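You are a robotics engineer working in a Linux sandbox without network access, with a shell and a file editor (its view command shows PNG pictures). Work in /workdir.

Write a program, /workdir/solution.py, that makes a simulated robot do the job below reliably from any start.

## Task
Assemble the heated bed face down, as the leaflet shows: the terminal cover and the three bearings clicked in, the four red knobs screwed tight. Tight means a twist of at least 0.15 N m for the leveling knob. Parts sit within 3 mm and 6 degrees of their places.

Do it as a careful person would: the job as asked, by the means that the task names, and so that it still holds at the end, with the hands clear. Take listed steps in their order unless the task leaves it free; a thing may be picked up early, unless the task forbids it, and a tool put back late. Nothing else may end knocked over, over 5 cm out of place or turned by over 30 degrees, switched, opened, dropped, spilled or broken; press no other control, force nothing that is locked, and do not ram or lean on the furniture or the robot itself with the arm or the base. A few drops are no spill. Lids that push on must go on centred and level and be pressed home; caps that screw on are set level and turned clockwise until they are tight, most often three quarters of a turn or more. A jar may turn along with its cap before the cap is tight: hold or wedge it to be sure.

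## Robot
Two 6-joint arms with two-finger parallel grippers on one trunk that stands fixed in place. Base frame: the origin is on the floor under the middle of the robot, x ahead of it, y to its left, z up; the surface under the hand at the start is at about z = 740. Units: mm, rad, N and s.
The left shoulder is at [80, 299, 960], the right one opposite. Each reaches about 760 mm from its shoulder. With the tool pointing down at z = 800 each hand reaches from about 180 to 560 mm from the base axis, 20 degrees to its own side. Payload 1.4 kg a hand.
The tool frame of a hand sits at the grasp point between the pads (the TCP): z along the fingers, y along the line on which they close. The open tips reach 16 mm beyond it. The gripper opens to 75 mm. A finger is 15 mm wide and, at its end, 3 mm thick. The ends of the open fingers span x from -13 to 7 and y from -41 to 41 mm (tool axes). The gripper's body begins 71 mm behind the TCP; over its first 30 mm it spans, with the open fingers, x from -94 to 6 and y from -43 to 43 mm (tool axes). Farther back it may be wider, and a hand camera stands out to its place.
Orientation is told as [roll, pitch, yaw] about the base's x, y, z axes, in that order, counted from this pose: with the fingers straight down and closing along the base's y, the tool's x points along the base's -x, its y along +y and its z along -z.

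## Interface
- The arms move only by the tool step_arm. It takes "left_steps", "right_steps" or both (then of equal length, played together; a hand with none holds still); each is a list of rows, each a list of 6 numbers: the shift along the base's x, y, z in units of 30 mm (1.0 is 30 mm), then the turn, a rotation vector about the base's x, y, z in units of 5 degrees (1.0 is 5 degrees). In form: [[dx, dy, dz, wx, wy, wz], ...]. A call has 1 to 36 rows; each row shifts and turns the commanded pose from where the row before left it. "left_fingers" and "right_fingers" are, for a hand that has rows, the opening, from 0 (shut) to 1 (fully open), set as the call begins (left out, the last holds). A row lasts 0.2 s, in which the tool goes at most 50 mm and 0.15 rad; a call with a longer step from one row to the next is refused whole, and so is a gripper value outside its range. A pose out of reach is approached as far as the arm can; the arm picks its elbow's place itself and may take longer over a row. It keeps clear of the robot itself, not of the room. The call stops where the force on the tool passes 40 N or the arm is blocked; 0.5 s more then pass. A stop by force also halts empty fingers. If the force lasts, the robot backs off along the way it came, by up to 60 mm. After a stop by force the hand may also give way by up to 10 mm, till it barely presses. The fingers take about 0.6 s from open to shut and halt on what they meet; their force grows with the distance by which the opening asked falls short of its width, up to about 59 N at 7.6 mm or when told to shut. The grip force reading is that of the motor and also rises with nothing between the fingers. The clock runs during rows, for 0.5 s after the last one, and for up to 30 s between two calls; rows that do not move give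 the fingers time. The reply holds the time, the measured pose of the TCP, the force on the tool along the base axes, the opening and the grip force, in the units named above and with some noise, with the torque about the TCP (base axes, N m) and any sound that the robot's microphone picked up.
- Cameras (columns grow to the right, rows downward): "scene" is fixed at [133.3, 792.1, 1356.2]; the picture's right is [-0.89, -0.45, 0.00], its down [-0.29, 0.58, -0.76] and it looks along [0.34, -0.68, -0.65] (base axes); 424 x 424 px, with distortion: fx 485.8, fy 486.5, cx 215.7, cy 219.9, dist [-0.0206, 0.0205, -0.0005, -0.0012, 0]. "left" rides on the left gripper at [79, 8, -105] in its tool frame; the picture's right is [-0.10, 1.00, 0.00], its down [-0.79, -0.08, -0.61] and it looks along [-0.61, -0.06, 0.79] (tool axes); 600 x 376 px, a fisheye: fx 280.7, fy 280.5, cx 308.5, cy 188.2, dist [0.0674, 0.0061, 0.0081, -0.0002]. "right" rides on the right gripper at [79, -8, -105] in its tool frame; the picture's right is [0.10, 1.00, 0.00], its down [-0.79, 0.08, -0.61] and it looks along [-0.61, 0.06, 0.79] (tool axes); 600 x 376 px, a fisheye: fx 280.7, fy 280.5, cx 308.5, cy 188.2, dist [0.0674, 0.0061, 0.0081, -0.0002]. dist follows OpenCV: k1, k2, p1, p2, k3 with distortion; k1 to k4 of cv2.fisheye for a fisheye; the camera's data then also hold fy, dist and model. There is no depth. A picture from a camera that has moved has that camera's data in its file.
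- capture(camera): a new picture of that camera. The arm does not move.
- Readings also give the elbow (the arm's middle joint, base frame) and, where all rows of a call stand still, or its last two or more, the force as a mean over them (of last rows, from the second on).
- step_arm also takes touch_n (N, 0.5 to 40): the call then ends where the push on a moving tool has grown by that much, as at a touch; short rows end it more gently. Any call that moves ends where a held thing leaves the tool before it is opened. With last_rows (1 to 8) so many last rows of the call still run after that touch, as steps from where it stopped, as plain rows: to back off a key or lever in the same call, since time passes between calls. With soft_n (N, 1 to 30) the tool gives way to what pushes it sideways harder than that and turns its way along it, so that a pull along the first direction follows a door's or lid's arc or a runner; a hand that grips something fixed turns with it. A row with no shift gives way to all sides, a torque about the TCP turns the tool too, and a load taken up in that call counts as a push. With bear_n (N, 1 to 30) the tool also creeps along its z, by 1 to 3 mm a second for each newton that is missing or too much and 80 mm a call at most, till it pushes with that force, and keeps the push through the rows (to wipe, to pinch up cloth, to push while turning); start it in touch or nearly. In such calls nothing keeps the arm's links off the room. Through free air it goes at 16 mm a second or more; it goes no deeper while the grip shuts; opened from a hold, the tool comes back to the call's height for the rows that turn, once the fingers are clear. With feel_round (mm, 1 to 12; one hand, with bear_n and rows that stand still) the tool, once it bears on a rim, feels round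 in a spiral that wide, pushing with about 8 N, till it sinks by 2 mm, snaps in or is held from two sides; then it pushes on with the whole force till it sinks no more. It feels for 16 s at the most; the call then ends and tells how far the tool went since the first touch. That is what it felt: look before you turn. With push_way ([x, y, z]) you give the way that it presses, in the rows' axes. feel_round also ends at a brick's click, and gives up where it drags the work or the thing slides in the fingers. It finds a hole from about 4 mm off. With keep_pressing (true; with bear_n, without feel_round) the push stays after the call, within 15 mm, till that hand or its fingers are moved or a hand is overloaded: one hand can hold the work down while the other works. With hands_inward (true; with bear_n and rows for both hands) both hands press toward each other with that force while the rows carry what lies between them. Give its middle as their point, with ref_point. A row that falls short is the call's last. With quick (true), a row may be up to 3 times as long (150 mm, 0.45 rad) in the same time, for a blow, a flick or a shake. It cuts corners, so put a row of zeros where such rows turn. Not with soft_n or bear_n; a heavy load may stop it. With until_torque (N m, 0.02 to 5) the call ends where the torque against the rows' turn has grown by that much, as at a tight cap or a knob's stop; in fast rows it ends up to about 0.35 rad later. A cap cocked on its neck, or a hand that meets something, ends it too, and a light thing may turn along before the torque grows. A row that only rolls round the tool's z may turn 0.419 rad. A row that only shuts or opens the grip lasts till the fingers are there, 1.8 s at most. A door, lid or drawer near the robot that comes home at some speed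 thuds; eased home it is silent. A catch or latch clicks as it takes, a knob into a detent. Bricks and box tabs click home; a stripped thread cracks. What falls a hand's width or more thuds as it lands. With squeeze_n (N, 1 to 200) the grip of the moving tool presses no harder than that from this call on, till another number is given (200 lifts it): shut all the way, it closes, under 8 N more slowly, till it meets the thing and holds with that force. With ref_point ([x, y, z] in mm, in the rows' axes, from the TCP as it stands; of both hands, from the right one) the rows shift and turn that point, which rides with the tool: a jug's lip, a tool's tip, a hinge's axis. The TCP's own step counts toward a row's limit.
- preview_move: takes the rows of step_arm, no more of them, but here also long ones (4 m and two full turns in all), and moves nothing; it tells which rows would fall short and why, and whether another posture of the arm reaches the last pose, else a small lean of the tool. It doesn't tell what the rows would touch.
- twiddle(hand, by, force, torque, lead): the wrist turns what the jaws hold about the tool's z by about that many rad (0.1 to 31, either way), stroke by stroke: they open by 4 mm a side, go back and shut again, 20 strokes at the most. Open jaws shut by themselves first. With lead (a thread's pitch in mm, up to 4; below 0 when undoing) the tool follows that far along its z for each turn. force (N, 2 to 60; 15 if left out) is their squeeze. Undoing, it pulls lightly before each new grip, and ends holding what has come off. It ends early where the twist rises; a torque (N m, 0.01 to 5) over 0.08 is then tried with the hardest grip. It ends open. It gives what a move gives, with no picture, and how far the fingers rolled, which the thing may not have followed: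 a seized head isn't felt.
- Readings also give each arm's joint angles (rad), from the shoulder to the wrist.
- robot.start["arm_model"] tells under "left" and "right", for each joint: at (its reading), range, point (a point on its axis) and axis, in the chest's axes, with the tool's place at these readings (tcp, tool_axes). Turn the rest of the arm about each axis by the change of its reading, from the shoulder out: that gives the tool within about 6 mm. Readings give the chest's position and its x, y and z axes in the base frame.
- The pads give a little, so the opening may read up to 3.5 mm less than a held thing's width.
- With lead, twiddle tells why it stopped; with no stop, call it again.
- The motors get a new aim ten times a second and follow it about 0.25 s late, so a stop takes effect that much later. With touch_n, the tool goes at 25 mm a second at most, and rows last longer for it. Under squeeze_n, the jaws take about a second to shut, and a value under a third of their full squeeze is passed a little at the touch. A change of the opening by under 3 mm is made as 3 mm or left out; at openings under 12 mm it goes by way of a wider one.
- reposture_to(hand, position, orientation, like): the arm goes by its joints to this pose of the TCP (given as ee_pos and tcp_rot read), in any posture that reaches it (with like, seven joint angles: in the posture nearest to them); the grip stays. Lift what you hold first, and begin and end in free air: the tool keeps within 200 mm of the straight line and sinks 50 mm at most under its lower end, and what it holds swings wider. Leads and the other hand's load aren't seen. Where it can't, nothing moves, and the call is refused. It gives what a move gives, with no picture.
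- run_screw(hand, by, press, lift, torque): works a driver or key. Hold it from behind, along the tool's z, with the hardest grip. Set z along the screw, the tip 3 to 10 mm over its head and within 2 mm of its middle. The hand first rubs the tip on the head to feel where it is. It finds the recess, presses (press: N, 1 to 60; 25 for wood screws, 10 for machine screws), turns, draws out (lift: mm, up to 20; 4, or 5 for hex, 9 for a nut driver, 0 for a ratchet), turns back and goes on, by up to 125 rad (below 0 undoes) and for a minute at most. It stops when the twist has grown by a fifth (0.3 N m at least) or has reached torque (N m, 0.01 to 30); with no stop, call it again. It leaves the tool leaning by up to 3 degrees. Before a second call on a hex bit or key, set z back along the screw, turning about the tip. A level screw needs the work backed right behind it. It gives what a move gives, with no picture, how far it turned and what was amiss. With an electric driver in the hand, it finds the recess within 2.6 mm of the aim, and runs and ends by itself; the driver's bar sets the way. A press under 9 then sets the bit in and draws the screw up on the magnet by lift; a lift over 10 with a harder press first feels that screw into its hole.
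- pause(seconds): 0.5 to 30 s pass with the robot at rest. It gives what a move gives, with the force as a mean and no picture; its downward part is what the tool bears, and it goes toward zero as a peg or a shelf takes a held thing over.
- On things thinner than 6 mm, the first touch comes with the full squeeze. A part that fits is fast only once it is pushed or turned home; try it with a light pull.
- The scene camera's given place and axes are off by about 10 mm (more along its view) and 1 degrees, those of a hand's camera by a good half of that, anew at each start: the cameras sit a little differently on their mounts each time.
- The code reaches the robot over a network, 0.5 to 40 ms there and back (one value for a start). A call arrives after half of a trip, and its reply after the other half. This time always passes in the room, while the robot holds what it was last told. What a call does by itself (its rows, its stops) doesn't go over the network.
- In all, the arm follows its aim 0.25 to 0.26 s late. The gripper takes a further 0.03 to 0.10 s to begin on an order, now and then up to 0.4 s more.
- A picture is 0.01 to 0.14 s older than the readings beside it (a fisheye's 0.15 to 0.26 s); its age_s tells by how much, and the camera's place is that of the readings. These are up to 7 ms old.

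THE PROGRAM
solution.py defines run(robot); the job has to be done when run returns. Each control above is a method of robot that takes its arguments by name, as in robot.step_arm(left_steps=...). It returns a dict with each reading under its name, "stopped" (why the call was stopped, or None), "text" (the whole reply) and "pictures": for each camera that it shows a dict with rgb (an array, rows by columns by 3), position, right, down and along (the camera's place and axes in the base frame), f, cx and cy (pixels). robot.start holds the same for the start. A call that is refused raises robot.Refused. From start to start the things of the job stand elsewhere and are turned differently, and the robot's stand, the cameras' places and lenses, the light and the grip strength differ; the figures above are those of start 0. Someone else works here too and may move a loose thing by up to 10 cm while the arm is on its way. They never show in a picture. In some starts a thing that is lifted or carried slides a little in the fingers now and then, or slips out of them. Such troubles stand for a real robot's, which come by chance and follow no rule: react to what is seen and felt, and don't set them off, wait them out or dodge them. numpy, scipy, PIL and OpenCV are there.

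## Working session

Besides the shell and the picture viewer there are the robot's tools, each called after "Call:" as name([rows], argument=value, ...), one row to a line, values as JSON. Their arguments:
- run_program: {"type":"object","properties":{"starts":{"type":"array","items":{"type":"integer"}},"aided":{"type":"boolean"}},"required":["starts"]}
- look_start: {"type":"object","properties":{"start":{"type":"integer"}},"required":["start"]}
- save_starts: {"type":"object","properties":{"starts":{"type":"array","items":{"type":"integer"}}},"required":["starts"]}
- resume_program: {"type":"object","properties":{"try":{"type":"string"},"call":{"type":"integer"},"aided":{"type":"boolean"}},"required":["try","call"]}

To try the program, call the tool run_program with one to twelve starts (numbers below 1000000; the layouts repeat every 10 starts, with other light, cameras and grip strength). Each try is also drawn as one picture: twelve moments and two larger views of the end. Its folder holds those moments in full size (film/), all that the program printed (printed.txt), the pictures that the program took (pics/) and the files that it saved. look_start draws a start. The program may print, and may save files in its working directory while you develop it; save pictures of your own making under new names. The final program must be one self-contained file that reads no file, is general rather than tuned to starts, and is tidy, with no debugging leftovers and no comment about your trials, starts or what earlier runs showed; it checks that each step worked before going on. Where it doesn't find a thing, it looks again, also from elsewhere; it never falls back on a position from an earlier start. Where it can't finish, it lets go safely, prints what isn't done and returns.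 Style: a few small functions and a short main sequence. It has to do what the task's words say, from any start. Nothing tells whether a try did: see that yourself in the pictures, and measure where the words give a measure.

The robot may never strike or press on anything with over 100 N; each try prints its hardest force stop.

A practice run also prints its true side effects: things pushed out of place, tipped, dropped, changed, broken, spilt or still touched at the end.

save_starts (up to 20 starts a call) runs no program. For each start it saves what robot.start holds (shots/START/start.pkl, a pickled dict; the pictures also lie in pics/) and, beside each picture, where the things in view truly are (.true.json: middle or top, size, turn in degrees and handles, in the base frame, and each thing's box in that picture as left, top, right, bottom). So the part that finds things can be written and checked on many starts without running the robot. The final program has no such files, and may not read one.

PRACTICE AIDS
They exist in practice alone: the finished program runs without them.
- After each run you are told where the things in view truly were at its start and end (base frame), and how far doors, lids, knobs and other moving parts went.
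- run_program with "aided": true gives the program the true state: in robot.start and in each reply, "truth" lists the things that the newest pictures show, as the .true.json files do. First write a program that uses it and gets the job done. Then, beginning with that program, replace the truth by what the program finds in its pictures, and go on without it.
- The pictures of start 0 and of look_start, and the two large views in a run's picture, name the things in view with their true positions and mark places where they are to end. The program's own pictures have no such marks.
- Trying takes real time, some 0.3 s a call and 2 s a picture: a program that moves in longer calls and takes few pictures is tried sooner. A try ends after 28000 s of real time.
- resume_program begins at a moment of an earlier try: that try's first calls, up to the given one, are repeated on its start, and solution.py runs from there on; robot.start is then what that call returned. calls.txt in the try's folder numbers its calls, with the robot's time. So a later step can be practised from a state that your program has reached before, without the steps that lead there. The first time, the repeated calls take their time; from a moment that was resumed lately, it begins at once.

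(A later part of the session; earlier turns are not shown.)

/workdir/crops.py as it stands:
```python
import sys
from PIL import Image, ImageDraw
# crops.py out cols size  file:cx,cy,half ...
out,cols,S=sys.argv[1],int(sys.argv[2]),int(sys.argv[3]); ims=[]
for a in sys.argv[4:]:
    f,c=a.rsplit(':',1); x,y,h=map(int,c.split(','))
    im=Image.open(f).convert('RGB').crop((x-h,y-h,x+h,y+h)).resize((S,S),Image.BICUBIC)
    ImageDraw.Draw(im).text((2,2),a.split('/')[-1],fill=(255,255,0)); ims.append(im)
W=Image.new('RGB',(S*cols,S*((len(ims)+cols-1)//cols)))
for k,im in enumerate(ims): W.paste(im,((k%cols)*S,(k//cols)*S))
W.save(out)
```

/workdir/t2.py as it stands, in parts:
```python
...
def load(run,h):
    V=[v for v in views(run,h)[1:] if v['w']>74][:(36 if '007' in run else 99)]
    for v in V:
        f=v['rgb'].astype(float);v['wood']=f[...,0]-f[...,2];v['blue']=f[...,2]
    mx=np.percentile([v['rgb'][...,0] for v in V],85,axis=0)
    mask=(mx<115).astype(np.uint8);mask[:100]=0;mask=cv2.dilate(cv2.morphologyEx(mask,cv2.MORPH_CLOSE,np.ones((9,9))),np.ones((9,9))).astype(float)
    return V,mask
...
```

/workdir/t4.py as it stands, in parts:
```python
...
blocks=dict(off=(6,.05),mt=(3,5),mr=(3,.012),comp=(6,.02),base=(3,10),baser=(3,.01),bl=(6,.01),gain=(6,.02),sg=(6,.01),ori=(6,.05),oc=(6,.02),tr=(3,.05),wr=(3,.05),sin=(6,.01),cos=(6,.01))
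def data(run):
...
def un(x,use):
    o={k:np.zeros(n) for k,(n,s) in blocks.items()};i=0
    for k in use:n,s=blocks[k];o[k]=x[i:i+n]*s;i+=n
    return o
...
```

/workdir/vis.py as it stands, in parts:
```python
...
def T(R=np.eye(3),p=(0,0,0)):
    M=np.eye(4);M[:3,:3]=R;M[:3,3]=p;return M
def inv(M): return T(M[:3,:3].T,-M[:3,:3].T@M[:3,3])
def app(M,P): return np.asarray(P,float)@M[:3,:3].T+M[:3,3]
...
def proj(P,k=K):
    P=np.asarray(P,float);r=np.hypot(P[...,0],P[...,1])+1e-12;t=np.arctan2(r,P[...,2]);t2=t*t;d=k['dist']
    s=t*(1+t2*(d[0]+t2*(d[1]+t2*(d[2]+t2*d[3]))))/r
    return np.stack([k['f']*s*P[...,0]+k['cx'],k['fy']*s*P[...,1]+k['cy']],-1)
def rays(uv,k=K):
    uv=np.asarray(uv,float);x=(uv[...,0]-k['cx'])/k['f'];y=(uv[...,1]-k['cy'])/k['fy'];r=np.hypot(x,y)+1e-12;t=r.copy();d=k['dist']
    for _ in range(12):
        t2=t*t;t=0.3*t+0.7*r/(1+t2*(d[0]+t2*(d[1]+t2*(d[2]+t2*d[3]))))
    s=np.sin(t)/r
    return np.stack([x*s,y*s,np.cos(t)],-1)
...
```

```bash
cd /workdir && cat $(ls -d runs/* | tail -1)/o.txt | cut -c1-700
```

```text
{'stopped': None, 'text': 'every row is in reach', 'every row is in reach': '', 'truth': [{'name': 'heated bed', 'centre': [470.0, 100.0, 763.0], 'size': [180.0, 180.0, 46.0], 'yaw': -90.0, 'tilt': 0, 'foot_top_z': [740.0, 786.0]}, {'name': 'silicone spacer', 'centre': [638.0, 140.0, 749.0], 'size': [16.0, 16.0, 18.0], 'yaw': -167.0, 'tilt': 0, 'foot_top_z': [740.0, 758.0]}, {'name': 'silicone spacer', 'centre': [310.0, 474.0, 749.0], 'size': [16.0, 16.0, 18.0], 'yaw': 56.0, 'tilt': 0, 'foot_top_z': [740.0, 758.0]}, {'name': 'silicone spacer', 'centre': [471.0, 228.0, 749.0], 'size': [16.0, 16.0, 18.0], 'yaw': -121.0, 'tilt': 0, 'foot_top_z': [740.0, 758.0]}, {'name': 'silicone spacer', 'cen
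{'stopped': None, 'text': 'left hand would fall short: row 1 (row 1: joint 4 at its end (1 is at the shoulder); short by 449.0 mm and 0.0 rad; no clear posture reaches the last pose from here)', 'left hand would fall short': 'row 1 (row 1: joint 4 at its end (1 is at the shoulder); short by 449.0 mm and 0.0 rad; no clear posture reaches the last pose from here)', 'truth': [{'name': 'heated bed', 'centre': [470.0, 100.0, 763.0], 'size': [180.0, 180.0, 46.0], 'yaw': -90.0, 'tilt': 0, 'foot_top_z': [740.0, 786.0]}, {'name': 'silicone spacer', 'centre': [638.0, 140.0, 749.0], 'size': [16.0, 16.0, 18.0], 'yaw': -167.0, 'tilt': 0, 'foot_top_z': [740.0, 758.0]}, {'name': 'silicone spacer', 'centre'
same [-2.2  2.5 -0.2] [14.8 14.9 15. ] [ 3.2  7.4 -7.7 19.7  9.2 14.8]
same [0.6 4.3 0.1] [15.   9.5 17. ] [ 10.2   7.4 -11.7  15.7  10.2   7.8]
same [1.2 1.5 1.8] [13.1  7.   9. ] [  1.2   9.4 -20.7  21.7  10.2   7.8]
same [-2.6  5.8 -5.3] [15.1 27.6 18. ] [11.2 21.4 -4.7 14.7  7.2  5.8]
same [-2.3  4.4 -3.2] [19.2 27.1 11.9] [  6.2  21.4 -13.7  22.7   9.2   5.8]
same [-2.7  6.6 -4.6] [17.6 28.8 15.9] [13.2 21.4 -7.7 19.7  7.2  2.8]
same [-3.4  4.5 -4. ] [19.3 27.1  8.9] [ 4.2 20.4 -7.7 19.7 10.2  2.8]
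same [-2.4  3.9 -4. ] [17.3 21.4  6.9] [ 4.2 18.4 -6.7 12.7 10.2  2.8]
same [-3.2  3.6 -3.2] [15.2 27.5  7. ] [ 4.2 18.4 -9.7 21.7  7.2  3.8]
same [-0.9  3.6 -2.5] [16.9 20.5  9. ] [  6.2  18.4 -14.7  19.7   9.2   2.8]
same+0 [ 0.6  2.  -2.8] [14.8 11.7  6. ] [  1.2  18.4 -13.7  10.7  10.2   3.8]
same+0 [ 0.2  1.9 -3.6] [13.9 12.   5. ] [ 1.2 18.4 -9.7  7.7  9.2  2.8]
same+0 [-0.7  3.5 -3. ] [16.3 18.6  7. ] [  4.2  18.4 -11.7  15.7  10.2   2.8]
same+0 [ 0.5  6.1 -3.2] [16.7 14.2 14. ] [11.2 18.4 -9.7  8.7 12.2  2.8]
same+0 [-1.1  5.  -3.4] [16.2 18.6 10. ] [ 8.2 18.4 -7.7 12.7 10.2  2.8]
same+0 [ 0.1  5.3 -2.5] [11.1 16.2 14. ] [ 11.2  18.4 -13.7  14.7   7.2   2.8]
same+0 [-2.1  3.1 -5. ] [15.6 16.7  7. ] [ 3.2 16.4 -0.7  3.7  9.2  2.8]
same+0 [-2.2  4.4 -3.2] [16.9 20.5  9. ] [ 6.2 16.4 -6.7 14.7 10.2  2.8]
z-.5 [-1.8  4.2 -2.9] [16.2 18.6  9. ] [ 6.2 15.6 -7.6 14.4 10.2  2.8]
z-.5 [-1.6  4.  -2.5] [15.6 16.7  8. ] [ 6.2 14.7 -8.4 14.1 10.2  2.8]
z-.5 [-0.7  3.6 -2. ] [14.2 13.   8. ] [ 6.2 13.8 -9.2 12.8 10.2  2.8]
z-.5 [-0.6  3.5 -1.5] [14.2 13.   8. ] [ 6.2 12.9 -8.  14.5 10.2  2.8]
z-.5 [-0.6  3.6 -1.8] [13.9 12.   8. ] [ 4.2 10.  -6.8 10.2  9.2  2.8]
z-.5 [-0.5  3.5 -1.5] [13.9 12.   8. ] [ 4.2 11.1 -7.6 11.9  9.2  2.8]
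z-.5 [-0.4  3.4 -1. ] [13.2 10.1  8. ] [ 4.2 10.2 -8.5 12.6  9.2  2.8]
z-.5 [ 0.4  3.1 -0.7] [11.8  6.4  9. ] [ 4.2  7.3 -7.3 10.3  9.2  2.8]
z-.5 [ 0.4  3.1 -0.2] [11.8  6.4  9. ] [ 4.2  6.4 -8.1 12.   9.2  2.8]
z-.5 [0.5 3.1 0.2] [11.9  6.4  7. ] [ 4.2  5.5 -8.8 11.7  9.2  2.8]
z-.5 [0.9 2.9 0.5] [11.5  5.4  7. ] [ 4.2  4.6 -9.6 12.4  9.2  2.8]
z-.5 [1.2 3.1 0.9] [10.8  3.5  9. ] [  4.2   5.7 -10.4  14.1   9.2   2.8]
z-.5 [1.1 3.1 1.4] [11.5  5.4  9. ] [  4.2   4.8 -11.2  15.8   9.2   2.8]
z-.5 [1.1 3.1 1.9] [11.5  5.4  9. ] [  4.2   3.9 -12.   17.5   9.2   2.8]
z-.5 [1.4 2.8 2.3] [10.8  3.5  7. ] [  4.2   3.  -12.8  17.2   9.2   2.8]
z-.5 [1.4 2.7 2.7] [10.8  3.5  7. ] [  4.2   2.1 -13.5  16.9   9.2   2.8]
z-.5 [2.1 2.5 3.1] [9.8 0.7 7. ] [  4.2   1.2 -14.3  15.5   9.2   2.8]
z-.5 [2.2 2.4 3.1] [ 9.1 -1.2  7.1] [  4.2   0.2 -12.1  13.2   9.2   2.8]
z-.5 [2.2 2.2 3.4] [ 8.5 -3.   7.1] [  4.2  -0.7 -12.8  13.9   9.2   2.8]
z-.5 [2.5 2.1 3.7] [ 7.8 -4.9  7.1] [  4.2  -1.6 -13.6  13.6   9.2   2.8]
z-.5 [2.6 2.2 4. ] [ 7.8 -4.9  7.1] [  4.2  -2.6 -12.3  13.3   9.2   2.8]
z-.5 [2.6 2.2 4.4] [ 7.8 -4.9  7.1] [  4.2  -3.5 -13.1  15.    9.2   2.8]
z-.5 [1.6 2.4 4.1] [ 8.5 -3.   7.1] [  4.2  -4.4 -10.8  14.7   9.2   2.8]
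z-.5 [2.  2.2 4.5] [ 7.8 -4.9  7.1] [  4.2  -5.4 -11.6  15.3   9.2   2.8]
z-.5 [2.2 2.4 4.9] [ 7.5 -5.9  7.1] [  4.2  -6.3 -10.3  15.    9.2   2.8]
z-.5 [2.5 2.1 5.2] [ 6.8 -7.8  7.1] [  4.2  -7.3 -11.   12.7   9.2   2.8]
z-.5 [2.5 2.1 5.6] [ 6.8 -7.8  7.1] [  4.2  -8.2 -11.8  14.4   9.2   2.8]
z-.5 [3.1 1.9 5.8] [ 6.1 -9.6  7.1] [  3.2  -9.2 -12.5  15.    9.2   2.8]
z-.5 [3.1 1.8 6.2] [ 6.1 -9.6  7.1] [  3.2 -10.1 -13.2  16.7   9.2   2.8]
z-.5 [3.4 1.7 6.6] [  5.4 -11.5   7.1] [  3.2 -11.1 -13.9  14.4   9.2   2.8]
y-.5 [3.4 2.2 6.5] [  5.4 -11.5   7.1] [  4.5 -11.6 -11.1  14.1   9.2   1.6]
y-.5 [3.3 2.6 6.4] [  5.4 -11.5   7.1] [  5.8 -12.1 -10.3  13.7   9.2   0.3]
y-.5 [3.2 3.1 6.4] [  5.4 -11.5   7.1] [  7.  -12.6  -9.4  13.4   9.2  -0.9]
y-.5 [3.2 3.6 6.3] [  5.4 -11.5   7.1] [  8.3 -13.1  -8.6  13.1   9.2  -2.2]
y-.5 [2.8 3.3 6.1] [ 6.1 -9.6  5.1] [  7.5 -13.6  -7.8  12.8   9.2  -2.4]
y-.5 [2.7 3.4 6. ] [ 6.1 -9.6  3.1] [  6.8 -14.1  -6.9  12.4   9.2  -3.7]
y-.5 [2.6 3.7 6.1] [ 6.1 -9.7  1.1] [  8.  -14.6  -6.1  12.1   9.2  -4.9]
y-.5 [2.5 3.8 6.1] [ 6.1 -9.7  1.1] [  7.3 -13.1  -5.3  11.8   9.2  -6.2]
y-.5 [2.4 3.8 6. ] [ 6.1 -9.7  0.1] [  7.5 -13.6  -4.4  11.4   9.2  -7.4]
y-.5 [2.3 4.3 5.9] [ 6.1 -9.7  0.1] [  8.8 -14.1  -3.6  11.1   9.2  -8.7]
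y-.5 [2.2 4.4 5.9] [ 6.1 -9.7  0.1] [ 10.  -14.6  -2.7  10.8   9.2  -9.9]
y-.5 [1.8 4.6 5.9] [ 6.1 -9.7  0.1] [  9.2 -15.2  -1.8  10.4   9.2  -9.2]
y-.5 [1.6 3.9 5.9] [ 6.1 -9.7 -1.9] [  6.5 -15.7  -1.   10.1   9.2  -8.4]
y-.5 [1.5 4.1 5.9] [ 6.1 -9.7  0.1] [  7.7 -16.2  -0.1   9.7   9.2  -7.7]
y-.5 [1.4 4.1 5.8] [ 6.1 -9.7  0.1] [  8.  -16.7   0.8   9.4   9.2  -7.9]
y-.5 [1.3 4.2 5.8] [ 6.1 -9.7  0.1] [  7.2 -17.3   1.6   9.    9.2  -7.1]
y-.5 [0.9 4.2 5.7] [ 6.1 -9.7  0.1] [  6.5 -17.8   2.5   8.7   9.2  -6.4]
y-.5 [0.8 4.5 5.7] [ 6.1 -9.7  0.1] [  7.7 -18.3   3.4   8.3   9.2  -7.6]
y-.5 [0.8 5.  5.6] [ 6.1 -9.7  0.1] [  8.9 -18.9   4.3   8.    9.2  -8.9]
y-.5 [0.2 4.7 5.3] [ 6.7 -7.8  0.1] [  8.2 -17.4   5.2   7.6   9.2  -8.1]
```

```bash
cd /workdir && python crops.py v/a.png 6 300 runs/005_start0/pics/027_left.png:228,170,25 runs/005_start0/pics/027_left.png:375,160,25 runs/005_start0/pics/050_right.png:232,170,25 runs/005_start0/pics/050_right.png:392,185,25 shots/3/pics/000_left.png:228,170,25 shots/3/pics/000_left.png:380,165,25 shots/4/pics/000_left.png:228,170,25 shots/4/pics/000_left.png:380,165,25 shots/5/pics/000_right.png:232,170,25 shots/5/pics/000_right.png:392,175,25 shots/6/pics/000_right.png:232,170,25 shots/6/pics/000_right.png:392,175,25; python t4.py 'base!' 006_start16 007_start7 007_start27
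```

```text
006_start16 left ['base'] rms [0.52 0.59 0.77 0.11 0.14 0.15]
     {'off': [7.0, 23.4, -15.5, 71.4, -5.5, -62.9], 'mt': [1.9, -0.9, -4.7], 'mr': [-12.1, 4.6, 8.9], 'bl': [-3.7, -1.2, 0.1, -1.9, -2.4, -1.1], 'base': [12.4, 0.5, -3.6]}
006_start16 right ['base'] rms [0.55 0.56 0.38 0.13 0.12 0.09]
     {'off': [-7.8, 4.1, -1.3, -17.8, 11.5, -56.1], 'mt': [1.6, -5.3, -4.4], 'mr': [-5.4, -5.9, 3.6], 'bl': [-2.8, -0.4, -0.3, -0.8, -2.2, -1.4], 'base': [-6.5, -3.1, -2.4]}
007_start7 left ['base'] rms [0.4  0.46 0.63 0.12 0.19 0.13]
     {'off': [-7.8, 6.7, -10.8, -39.1, 35.6, -36.2], 'mt': [2.4, -4.4, -4.0], 'mr': [1.2, 0.1, 6.6], 'bl': [-2.7, -0.0, 0.3, -2.1, -2.2, -5.3], 'base': [-12.2, -3.6, -1.8]}
007_start7 right ['base'] rms [0.91 0.7  0.94 0.25 0.21 0.19]
     {'off': [-16.3, -2.4, 26.8, -16.2, 36.9, -26.0], 'mt': [-2.4, 3.5, -1.8], 'mr': [-6.2, 2.1, 0.6], 'bl': [-3.2, -1.2, -1.3, -3.3, -2.9, -6.1], 'base': [2.7, -3.4, -0.4]}
007_start27 left ['base'] rms [0.6  0.62 0.64 0.16 0.25 0.15]
     {'off': [-7.4, 8.7, -12.2, -38.8, 34.5, -37.9], 'mt': [2.6, -2.9, -1.2], 'mr': [-4.7, 1.8, 6.9], 'bl': [-2.7, 0.1, 0.7, -2.8, -2.7, -6.0], 'base': [-12.2, -3.5, -1.3]}
007_start27 right ['base'] rms [0.98 0.58 0.88 0.21 0.26 0.18]
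     {'off': [-15.7, 3.2, 21.9, -14.8, 38.7, -27.6], 'mt': [4.2, -1.0, -5.6], 'mr': [-5.8, -3.9, -0.3], 'bl': [-3.3, -1.2, -0.7, -2.6, -2.8, -6.3], 'base': [2.7, -4.0, 1.1]}
```

View /workdir/v/a.png

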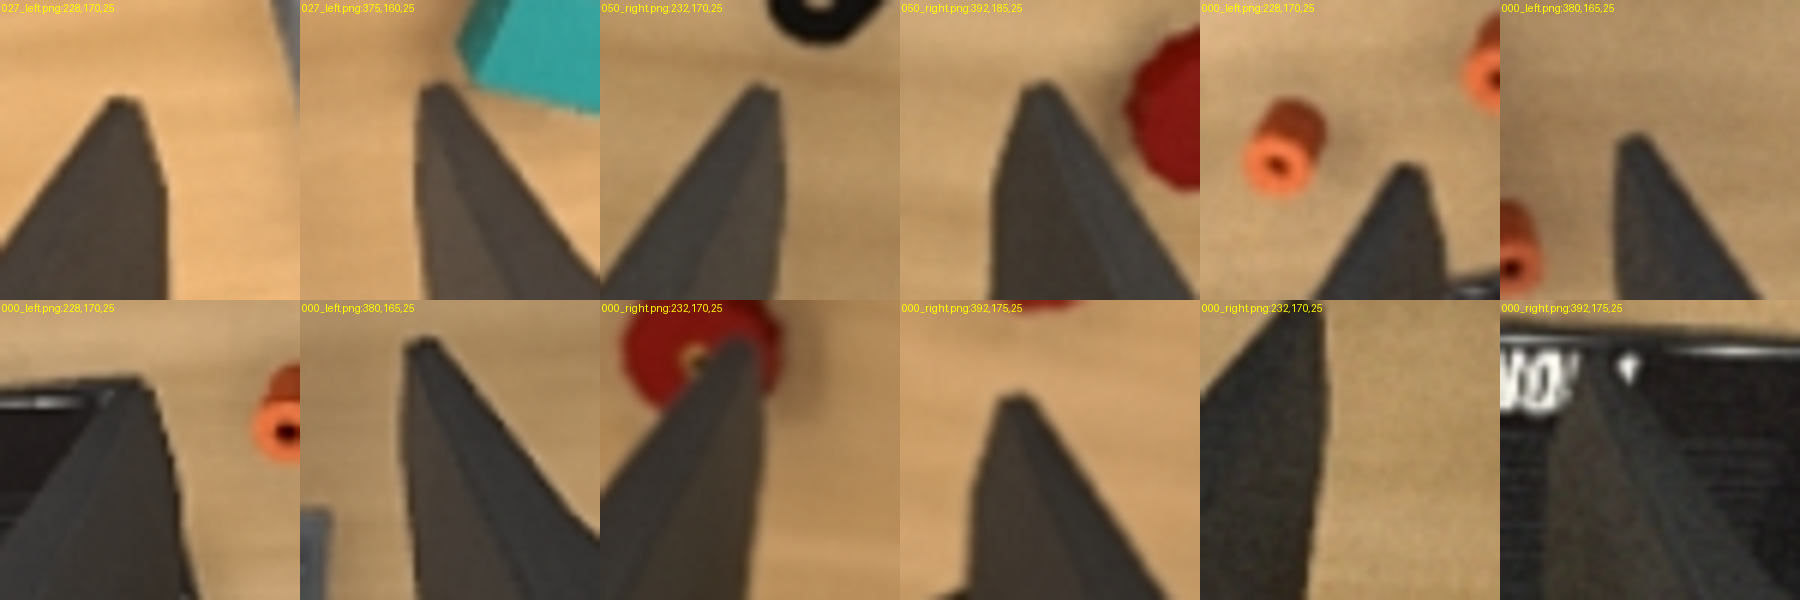

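```bash
cd /workdir && cat > t8.py <<'EOF'
# finger tip geometry from calibration runs
from t4 import *
def apexes(red):
    out=[]
    for c in (228,382):
        win=red[125:205,c-28:c+28];lo,hi=np.percentile(win,3),np.median(win[:8])
        al=np.clip((hi-win)/(hi-lo)*1.6-.3,0,1);w=al.sum(1);k=np.argmax(w>3)
        row=k-(w[k]-3)/(w[k]-w[k-1]);col=(al[k+1:k+4].sum(0)@np.arange(56))/al[k+1:k+4].sum()
        out.append([c-28+col,125+row])
    return np.array(out)
for run in ('006_start16','007_start7','007_start27'):
    raw=pickle.load(open(f'v/{run}.pkl','rb'))
    for dat in data(run):
        h=dat[0];use=['off','mt','mr','bl','base'];n=sum(blocks[k][0] for k in use)
        s=least_squares(res,np.zeros(n),args=(use,*dat),loss='soft_l1',xtol=1e-3,ftol=1e-3);o=un(s.x,use)
        M=T(np.eye(3),o['mt'])@dat[3]@T(rv(o['mr']))
        red=np.percentile([v['rgb'][...,0] for v in raw[h][0]],80,axis=0);uv=apexes(red)
        d=rays(uv)@M[:3,:3].T;c=M[:3,3]
        # both tips share x,z ; y gap fixed 78
        def f(x): return (proj(app(inv(M),[[x[0],x[1]-x[3],x[2]],[x[0],x[1]+x[3],x[2]]]))-uv).ravel()
        r=least_squares(lambda x:f([*x,39]),[3,0,16]);r2=least_squares(lambda x:f([x[0],x[1],16,x[2]]),[3,0,39])
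        print(run,h,uv.round(1).ravel(),'gap78:',r.x.round(2),r.fun.round(2),'z16:',r2.x.round(2))
EOF
python t8.py
```

```text
006_start16 left [246.9 125.6 367.2 118.1] gap78: [ 5.03 -0.91 55.84] [ 0.26  2.1  -0.15 -2.07] z16: [23.34  0.91 29.58]
006_start16 right [247.5 125.6 361.2 125.9] gap78: [-1.75 -8.29 65.92] [ 0.26 -4.43 -0.47  4.48] z16: [21.76 -9.57 27.86]
007_start7 left [241.6 165.6 393.2 153.6] gap78: [ 6.85  0.03 11.73] [ 0.07  0.7  -0.05 -0.69] z16: [ 4.2  -0.08 40.38]
007_start7 right [223.9 146.3 380.4 159. ] gap78: [ 6.7   0.47 11.47] [ 0.01 -0.11 -0.01  0.11] z16: [ 4.01  0.64 40.5 ]
007_start27 left [237.5 167.4 391.4 155.1] gap78: [ 6.98  0.15 11.77] [ 0.07  0.65 -0.05 -0.64] z16: [ 4.3  -0.01 40.4 ]
007_start27 right [236.7 154.2 385.9 166.3] gap78: [ 7.    0.5  11.24] [ 0.01 -0.14 -0.01  0.15] z16: [ 4.02  0.85 40.53]
```

```bash
cd /workdir
cat > p1_base.py <<'EOF'
"""Assemble the heated bed face down, in the order of the leaflet.

Each arm is first calibrated against the bed with its hand camera. Every part is
then found by colour, measured by fitting its outline, and set by eye and feel.
Frames are 4x4 matrices in the base frame; lengths are in mm, angles in rad.
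"""
import itertools

import cv2
import numpy as np
from scipy.optimize import least_squares
from scipy.spatial import ConvexHull
from scipy.spatial.transform import Rotation

TABLE = 740.0
DEG = np.pi / 180


class Trouble(Exception):
    """A step did not work."""


# ---------------------------------------------------------------- frames

def frame(at=(0, 0, 0), turn=(0, 0, 0)):
    m = np.eye(4)
    m[:3, :3], m[:3, 3] = cv2.Rodrigues(np.array(turn, float))[0], at
    return m


def spin(axis, angle):
    return frame(turn=np.eye(3)[axis] * angle)


def lifted(m, height):
    return frame((0, 0, height)) @ m


def apply(m, points):
    return np.asarray(points, float) @ m[:3, :3].T + m[:3, 3]


def gap(a, b):
    """Shift and turn, in base axes, that lead from frame a to frame b."""
    return np.r_[b[:3, 3] - a[:3, 3], Rotation.from_matrix(b[:3, :3] @ a[:3, :3].T).as_rotvec()]


def moved(m, step):
    return frame(m[:3, 3] + step[:3], step[3:]) @ frame(-m[:3, 3]) @ m


def heading(m):
    return np.arctan2(m[1, 0], m[0, 0])


def wrap(angle, period=2 * np.pi):
    return (angle + period / 2) % period - period / 2


inv, norm = np.linalg.inv, np.linalg.norm
DOWN = spin(1, np.pi)


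# ---------------------------------------------------------------- kinematics

LINKS = [(2, (0, 0, 0), 0), (1, (20, 0, 0), 0), (1, (0, 0, 264), -np.pi / 2),
         (1, (245, 0, 60), -np.pi / 2), (0, (0, 0, -74), 0), (2, (0, 0, 0), 0)]
FLANGE = frame((-44, 0, -166.3)) @ DOWN
LOWEST = np.array([-2.4, -1.45, 0.62, -1.47, -1.47, -2.0])
HIGHEST = np.array([2.4, 1.95, 2.95, 1.47, 1.47, 2.0])
FRICTION = np.array([7, 22, 16, 13, 11, 11]) * 1e-3      # lag of a moving joint
JERK = np.array([2, 4, 4, 3, 2, 2]) * 1e-3               # scatter of where it stops
BACKLASH = np.array([3, 0.7, 0.3, 2.3, 2.5, 3]) * 1e-3


def chain(base, joints):
    """Frames of the six joints and of the tool."""
    frames = [frame(base)]
    for (axis, offset, zero), angle in zip(LINKS, joints):
        frames.append(frames[-1] @ frame(offset, np.eye(3)[axis] * (angle + zero)))
    return frames[1:] + [frames[-1] @ FLANGE]


def jacobian(base, joints, point):
    frames = chain(base, joints)
    axes = np.array([m[:3, link[0]] for m, link in zip(frames, LINKS)])
    return np.vstack([np.cross(axes, [point - m[:3, 3] for m in frames[:6]]).T, axes.T])


def inverse(base, tool):
    """Joint angles for a tool frame; the elbow stays straight where it is too far."""
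    wrist = frame(-base) @ tool @ inv(FLANGE)
    swing = np.arctan2(wrist[1, 3], wrist[0, 3])
    wrist = spin(2, -swing) @ wrist
    pitch, lean = np.arctan2(wrist[0, 2], wrist[2, 2]), -np.arcsin(wrist[1, 2])
    roll = heading(spin(0, -lean) @ spin(1, -pitch) @ wrist)
    out, up = wrist[0, 3] - 20 + 74 * np.sin(pitch), wrist[2, 3] + 74 * np.cos(pitch)
    upper, fore = 264, np.hypot(245, 60)
    bend = np.arccos(np.clip((out ** 2 + up ** 2 - upper ** 2 - fore ** 2) / (2 * upper * fore), -1, 1))
    shoulder = np.arctan2(out, up) - np.arctan2(fore * np.sin(bend), upper + fore * np.cos(bend))
    elbow = bend + np.arctan2(60, 245)
    return np.array([swing, shoulder, elbow, pitch + np.pi - shoulder - elbow, lean, roll])


def margin(joints):
    """How far the joints are inside their range."""
    return min((joints - LOWEST).min(), (HIGHEST - joints).min())


# ---------------------------------------------------------------- the arm

class Arm:
    """One arm, steered joint by joint so that friction can be allowed for."""

    def __init__(self, robot, name):
        self.robot, self.name, self.side = robot, name, 1 if name == "left" else -1
        self.base = np.array([60, 300.0 * self.side, 960])
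        picture = robot.start["pictures"][name]
        axes = np.array([picture["right"], picture["down"], picture["along"]]).T
        given = frame(picture["position"], Rotation.from_matrix(axes).as_rotvec())
        self.mount = inv(self.read_tool(robot.start)) @ given
        self.errors = np.zeros(15)            # joint zeros, base, camera place, camera turn
        self.joints = self.aim = self.read_joints(robot.start)
        self.way, self.sag = np.zeros(6), np.zeros(6)
        self.take(robot.start)

    def read_tool(self, reply):
        turn = Rotation.from_euler("xyz", reply[self.name + "_tcp_rot"]).as_rotvec()
        return frame(reply[self.name + "_ee_pos"], turn) @ DOWN

    def read_joints(self, reply):
        q, tool = reply[self.name + "_joint angles"], self.read_tool(reply)
        joints = np.array([-self.side * q[0], q[1], q[3], q[4], self.side * (q[5] - np.pi / 2), self.side * q[6]])
        scale = np.array([4, 4, 4, 1500, 1500, 1500])
        jac = scale[:, None] * jacobian(self.base, joints, tool[:3, 3])
        miss = scale * gap(chain(self.base, joints)[-1], tool)
        return joints + np.linalg.solve(jac.T @ jac + np.eye(6) * 1500 ** 2, jac.T @ miss)

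    def take(self, reply):
        joints = self.read_joints(reply)
        self.went, self.joints, self.reply = joints - self.joints, joints, reply
        self.way = np.clip(self.way + self.went / 0.004, -1, 1)
        self.width = reply[self.name + "_width"]
        return reply

    def tool(self, joints=None, way=None, errors=None):
        """Where the tool truly is at these readings."""
        joints = self.joints if joints is None else joints
        way = self.way if way is None else way
        errors = self.errors if errors is None else errors
        return chain(self.base + errors[6:9], joints + errors[:6] - BACKLASH * way)[-1]

    def eye(self, errors=None):
        """The camera in the tool frame."""
        errors = self.errors if errors is None else errors
        return frame(errors[9:12]) @ self.mount @ frame(turn=errors[12:])

    def solve(self, tool):
        return inverse(self.base + self.errors[6:9], tool) - self.errors[:6]

    def play(self, aims, opening=None, **options):
        """Send the motors through these joint angles, a row or more each."""
        last, rows = chain(self.base, self.aim)[-1], []
        for aim in aims:
            whole = gap(last, chain(self.base, aim)[-1])
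            count = int(max(norm(whole[:3]) / 42, norm(whole[3:]) / 0.125, abs(aim - self.aim).max() / 0.25)) + 1
            for between in np.linspace(self.aim, aim, count + 1)[1:]:
                tool = chain(self.base, between)[-1]
                rows.append((gap(last, tool) / np.repeat([30, 5 * DEG], 3)).tolist())
                last = tool
            self.aim = aim
        if opening is not None:
            options[self.name + "_fingers"] = float(np.clip(opening / 75, 0, 1))
        before = self.joints
        for first in range(0, len(rows), 36):
            reply = self.take(self.robot.step_arm(**{self.name + "_steps": rows[first:first + 36]}, **options))
            if reply["stopped"]:
                self.aim = self.joints
                break
        self.went = self.joints - before
        return reply

    def follow(self, path, opening=None):
        """Go through these joint angles in free air, leading each joint by its friction."""
        lead, last, aims = self.aim - self.joints, self.joints, []
        for joints in path:
            going = abs(joints - last) > 0.0012
            lead = np.where(going, self.sag + FRICTION * np.sign(joints - last), lead)
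            last = np.where(going, joints, last)
            aims.append(last + lead)
        reply = self.play(aims, opening)
        lag = self.aim - self.joints - self.sag
        surplus = np.where(abs(self.went) > 0.004, lag - FRICTION * np.sign(lead - self.sag),
                           lag - np.clip(lag, -FRICTION, FRICTION))
        self.sag = self.sag + 0.5 * surplus * (not reply["stopped"])
        return reply

    def line(self, tool, pace=15, opening=None):
        """Go straight to a tool frame, by about pace mm a row."""
        here = self.tool(way=0)
        step = gap(here, tool)
        count = int(max(norm(step[:3]), norm(step[3:]) * 300) / pace) + 1
        path = [self.solve(moved(here, step * k / count)) for k in range(1, count + 1)]
        return self.follow(path, opening)

    def settle(self, tool, point=(0, 0, 0), within=0.5, lever=50, rise=1.0):
        """Creep to a tool frame, judged at a point of the tool, with as few joints as will do."""
        weight, goal = np.array([1, 1, rise, lever, lever, lever]), tool @ frame(point)
        nudge = np.zeros(6)
        for _ in range(12):
            here = self.tool() @ frame(point)
            miss = weight * gap(here, goal)
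            if norm(miss) < within:
                break
            jac = weight[:, None] * jacobian(self.base, self.joints, here[:3, 3])
            step = fewest_joints(jac, miss)
            if not step.any():
                break
            step += np.sign(step) * BACKLASH * (1 - np.sign(step) * self.way)
            lead = self.sag + 0.85 * FRICTION * np.sign(step)
            lag = self.aim - self.joints
            lead = np.where((lag - lead) * step > 0, lag, lead)
            nudge = np.where(abs(self.went) < 0.001, np.sign(step) * 0.0007, 0)
            aim = np.where(step != 0, self.joints + lead + 0.8 * step + nudge, self.aim)
            self.play([aim - 0.4 * step, aim])
        return norm(weight * gap(self.tool() @ frame(point), goal))


def fewest_joints(jac, miss):
    """The joint step that leaves the least miss, given that each joint moved adds its scatter."""
    best, least = np.zeros(6), miss @ miss
    for use in map(np.array, itertools.product((False, True), repeat=6)):
        part = jac[:, use]
        step = np.linalg.solve(part.T @ part + np.eye(use.sum()) * 200, part.T @ miss)
        cost = norm(part @ step - miss) ** 2 + 0.4 * norm(part * JERK[use]) ** 2
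        if cost < least:
            best, least = np.zeros(6), cost
            best[use] = step
    return best
EOF
cat > harness.py <<'EOF'
import pickle,sys,glob,numpy as np,types,time,traceback
sys.path.insert(0,'/workdir')
np.set_printoptions(precision=3,suppress=True,linewidth=170)
def build():
    return '\n\n'.join(open(f).read() for f in sorted(glob.glob('/workdir/p[0-9]_*.py')))
def load():
    m=types.ModuleType('sol');sys.modules['sol']=m;src=build();open('/workdir/sol.py','w').write(src);exec(compile(src,'/workdir/sol.py','exec'),m.__dict__);return m
class Proxy:
    def __init__(s,robot): s._r=robot;s.start=robot.start;s.Refused=robot.Refused;s.log=[('start',{},robot.start)];s.truth=robot.start.get('truth')
    def __getattr__(s,n):
        if n.startswith('_'): raise AttributeError(n)
        f=getattr(s._r,n)
        def g(**kw):
            r=f(**kw);s.truth=r.get('truth',s.truth);q={k:v for k,v in r.items() if k!='text' or n!='capture'}
            if 'pictures' in q: q['pictures']={c:{k:v for k,v in p.items() if k!='rgb'} for c,p in q['pictures'].items()}
            s.log.append((n,kw,q));return r
        return g
    def save(s): pickle.dump(s.log,open('log.pkl','wb'))
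    def __getstate__(s): return {}
def drive(fn,robot):
    p=Proxy(robot);old=sys.stdout;sys.stdout=open('o.txt','w',buffering=1)
    try: fn(p)
    except BaseException: traceback.print_exc(file=sys.stdout)
    finally: sys.stdout=old;p.save()
    print(''.join(open('o.txt').readlines()[-3:])[-400:])
EOF
cat > solution.py <<'EOF'
import sys
sys.path.insert(0,'/workdir')
import harness
S=harness.load()
from sol import *
def main(robot):
    rng=np.random.default_rng(1)
    R=Arm(robot,'right');R.line(frame((250,-430,950))@DOWN,40)
    a=Arm(robot,'left')
    for k in range(24):
        t=frame((420+rng.normal()*30,180+rng.normal()*40,830+rng.normal()*10),(0,0,-.3))@spin(1,-rng.uniform(0,.5))@DOWN
        if k%2: t=frame((100,0,0))@frame(t[:3,3],(0,0,-.3))@spin(1,-.55)@DOWN
        a.line(lifted(t,30),30);e0=gap(a.tool(),lifted(t,30));a.line(t,10);e1=gap(a.tool(),t);n=len(robot.log)
        res=a.settle(t,(0,0,10));e2=gap(a.tool(),t)
        print(k,'far',e0[:3].round(1),'down',e1[:3].round(1),'settle',e2[:3].round(1),(e2[3:]*1000).round(0),round(res,2),len(robot.log)-n,'sag',(a.sag*1000).round(0))
def run(robot): harness.drive(main,robot)
EOF
cat > last.sh <<'EOF'
#!/bin/bash
# print o.txt of the newest run folders
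n=$(ls /workdir/runs | tail -1 | cut -d_ -f1)
for d in /workdir/runs/${n}_*; do echo "== $d"; cat $d/o.txt | cut -c1-${1:-220}; done
EOF
chmod +x last.sh; python -c "
import harness;S=harness.load();import dev,numpy as np
a=np.array([.3,.5,1.4,.9,.2,.7]);b=np.array([60,300.,960]);t=S.chain(b,a)[-1];print(t[:3,3],dev.FK('left',a)[0],S.inverse(b,t),abs(S.jacobian(b,a,t[:3,3])-dev.JAC('left',a)).max())"
```

```text
[485.839  437.2314 929.3818] [485.839  437.2314 929.3818] [0.3 0.5 1.4 0.9 0.2 0.7] 1.9895196601282805e-13
```

Call:
run_program(starts=[0], aided=true)

```text
start 0: the program ran to its end; ended at 229 s after 221 calls; force stops 0; side effects: none; picture: runs/012_start0/film.png
truly, at the start (base frame, mm): heated bed middle [470.0, 100.0, 763.0], turned -90.0 degrees; silicone spacer middle [638.0, 140.0, 749.0], turned -167.0 degrees; silicone spacer middle [310.0, 474.0, 749.0], turned 56.0 degrees; silicone spacer middle [471.0, 228.0, 749.0], turned -121.0 degrees; silicone spacer middle [309.0, 434.0, 749.0], turned 115.0 degrees; bed carriage middle [441.0, -232.0, 752.0], turned -83.0 degrees; terminal cover middle [523.0, 428.0, 747.0], turned 69.0 degrees; linear bearing middle [402.0, 329.0, 747.0], turned -77.0 degrees; linear bearing middle [315.0, 232.0, 747.0], turned -21.0 degrees; linear bearing middle [602.0, 303.0, 747.0], turned -72.0 degrees; leveling knob middle [331.0, 20.0, 746.0], turned 42.0 degrees; leveling knob middle [534.0, -90.0, 746.0], turned 155.0 degrees; leveling knob middle [459.0, -67.0, 746.0], turned 168.0 degrees; leveling knob middle [296.0, -202.0, 746.0], turned -168.0 degrees; bearing rest middle [505.0, 310.0, 748.0], turned -90.0 degrees
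truly, at the end (base frame, mm): heated bed middle [470.0, 100.0, 763.0], turned -90.0 degrees; silicone spacer middle [638.0, 140.0, 749.0], turned -167.0 degrees; silicone spacer middle [310.0, 474.0, 749.0], turned 56.0 degrees; silicone spacer middle [471.0, 228.0, 749.0], turned -121.0 degrees; silicone spacer middle [309.0, 434.0, 749.0], turned 115.0 degrees; bed carriage middle [441.0, -232.0, 752.0], turned -83.0 degrees; terminal cover middle [523.0, 428.0, 747.0], turned 69.0 degrees; linear bearing middle [402.0, 329.0, 747.0], turned -77.0 degrees; linear bearing middle [315.0, 232.0, 747.0], turned -21.0 degrees; linear bearing middle [602.0, 303.0, 747.0], turned -72.0 degrees; leveling knob middle [331.0, 20.0, 746.0], turned 42.0 degrees; leveling knob middle [534.0, -90.0, 746.0], turned 155.0 degrees; leveling knob middle [459.0, -67.0, 746.0], turned 168.0 degrees; leveling knob middle [296.0, -202.0, 746.0], turned -168.0 degrees; bearing rest middle [505.0, 310.0, 748.0], turned -90.0 degrees; leaflet middle [786.0, 100.0, 873.0], turned -93.0 degrees
21 far [-4.7 -0.7 -6.6] down [ 4.2 -1.   1.3] settle [ 1.9 -0.6 -0.4] [ 1. -3. -2.] 2.07 12 sag [ 1.  4. -6. -3. -1. -0.]
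22 far [-9.8  3.2  0.8] down [ 5.9 -2.2  1.1] settle [ 0.2 -0.1  0.9] [ 6. -2. -1.] 0.99 5 sag [ 2.  3. -9. 10.  3.  1.]
23 far [ 9.1 -5.7  6.5] down [ 2.  -2.6 -0.5] settle [-0.1  0.   0.9] [ 2. -5.  2.] 0.94 6 sag [  0.   4. -10. -14.   3.  -1.]
```

```bash
cd /workdir && ./last.sh
```

```text
== /workdir/runs/012_start0
0 far [11.3 -2.5  6.9] down [ 1.2 -0.3  0.8] settle [-0.4  0.   0.3] [5. 4. 2.] 0.64 5 sag [  2.  -5.  -4. -17.  -3.  -6.]
1 far [-8.8  2.3 -7.4] down [2.8 0.3 1.8] settle [-0.1 -0.1  1.1] [ 0.  3. -1.] 1.06 1 sag [ 2. -1. -8.  1. -2. -4.]
2 far [-9.   1.  -0.5] down [ 4.1 -1.7  0.2] settle [ 0.6 -0.2  0.6] [ 1. -2.  1.] 0.86 12 sag [ 1. -1. -8.  9.  0. -2.]
3 far [ 3.  -0.7  1.1] down [ 5.5 -1.1  0.1] settle [-0.5  0.   0.9] [-2.  8. -4.] 1.12 4 sag [  1.   2.  -5. -13.  -0.  -2.]
4 far [-10.8   3.    2.4] down [ 4.3  0.2 -0.9] settle [ 1.2 -0.5 -0.4] [-7. -2.  8.] 1.53 12 sag [ 4.  2. -9.  8.  0. -5.]
5 far [ 5.1 -2.6  1.3] down [1.  0.8 0.3] settle [-0.4  0.2  1.1] [-5.  1. -0.] 1.21 2 sag [  5.   0.  -3. -12.  -3.  -5.]
6 far [-5.7  3.3  0.8] down [ 4.  -1.7  1.3] settle [ 0.4 -0.1  0. ] [1. 3. 1.] 0.42 10 sag [  6.   2. -11.   3.  -2.  -1.]
7 far [ 3.  -3.8 -0.1] down [-0.3 -1.  -0.7] settle [ 0.1  0.  -1. ] [ 5. -0.  3.] 1.05 10 sag [ 2.  3. -8. -8. -4. -5.]
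8 far [-8.2  3.9  0.5] down [ 3.4  1.1 -1.4] settle [-0.  -0.  -0.4] [-5.  3. -0.] 0.55 7 sag [ 1.  4. -6.  1.  3. -1.]
9 far [ 7.9 -4.1  3.3] down [ 0.5 -1.9  0.7] settle [-0.2 -0.2  0.2] [ 2. -5. -2.] 0.42 8 sag [ -0.   4.  -6. -19.   7.   3.]
10 far [-10.3   2.4  -6.4] down [ 4.9 -2.5  4.1] settle [ 1.2 -0.4  1.6] [ 1.  6. -2.] 2.0 12 sag [-1.  4. -5. -9.  6.  3.]
11 far [-4.6  0.1 -0.4] down [ 3.7 -0.   3.1] settle [ 0.4  0.1 -0.4] [-9. -9. -2.] 0.88 10 sag [ -0.   2. -11.   2.   0.  -1.]
12 far [-6.8  1.   0.3] down [ 3.8 -1.3  0.1] settle [-0.3  0.2 -0.6] [-4.  6.  2.] 0.86 6 sag [-4. -2. -6.  3.  2.  0.]
13 far [ 7.4 -3.9  0.5] down [-1.5 -0.5 -1.9] settle [0.2 0.1 0.3] [-8. -9. -1.] 0.75 8 sag [ -3.   2.  -6. -12.   2.   2.]
14 far [-8.1  2.   2.1] down [ 2.9 -2.2  1.1] settle [-0.2  0.   0. ] [ 7. -1.  1.] 0.41 6 sag [-2. -0. -8.  2.  2.  1.]
15 far [ 7.  -1.2  3.1] down [0.2 1.  0.6] settle [ 0.1 -0.1 -0. ] [-5.  3.  1.] 0.32 8 sag [ -3.  -4.  -4. -16.  -0.  -0.]
16 far [-12.5   2.7  -4.4] down [ 3.9 -2.9  2.9] settle [-0.1  0.2  0. ] [1. 6. 3.] 0.46 4 sag [-5. -5. -4.  2.  4.  6.]
17 far [1.2 1.3 0.5] down [3.3 1.7 1.2] settle [-0.8  0.2  0. ] [ 9. 12.  2.] 1.18 12 sag [-2. -5. -4. -4.  0. -1.]
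18 far [-10.5   3.2  -4.1] down [ 6.5 -2.3  2.9] settle [-0.1 -0.3 -0.3] [ 3.  0. -0.] 0.44 2 sag [-3. -5. -4.  5.  1.  1.]
19 far [4.8 1.4 0.6] down [2.9 0.5 1.1] settle [-0.   0.   0.8] [ 3. -1.  4.] 0.81 7 sag [ 2. -3. -9. -1.  3.  2.]
20 far [-6.6  4.8 -4.5] down [ 4.3 -1.8  0.8] settle [-0.4 -0.1  0.3] [7. 6. 1.] 0.73 3 sag [ 4. -1. -5. -1. -4. -3.]
21 far [-4.7 -0.7 -6.6] down [ 4.2 -1.   1.3] settle [ 1.9 -0.6 -0.4] [ 1. -3. -2.] 2.07 12 sag [ 1.  4. -6. -3. -1. -0.]
22 far [-9.8  3.2  0.8] down [ 5.9 -2.2  1.1] settle [ 0.2 -0.1  0.9] [ 6. -2. -1.] 0.99 5 sag [ 2.  3. -9. 10.  3.  1.]
23 far [ 9.1 -5.7  6.5] down [ 2.  -2.6 -0.5] settle [-0.1  0.   0.9] [ 2. -5.  2.] 0.94 6 sag [  0.   4. -10. -14.   3.  -1.]
```

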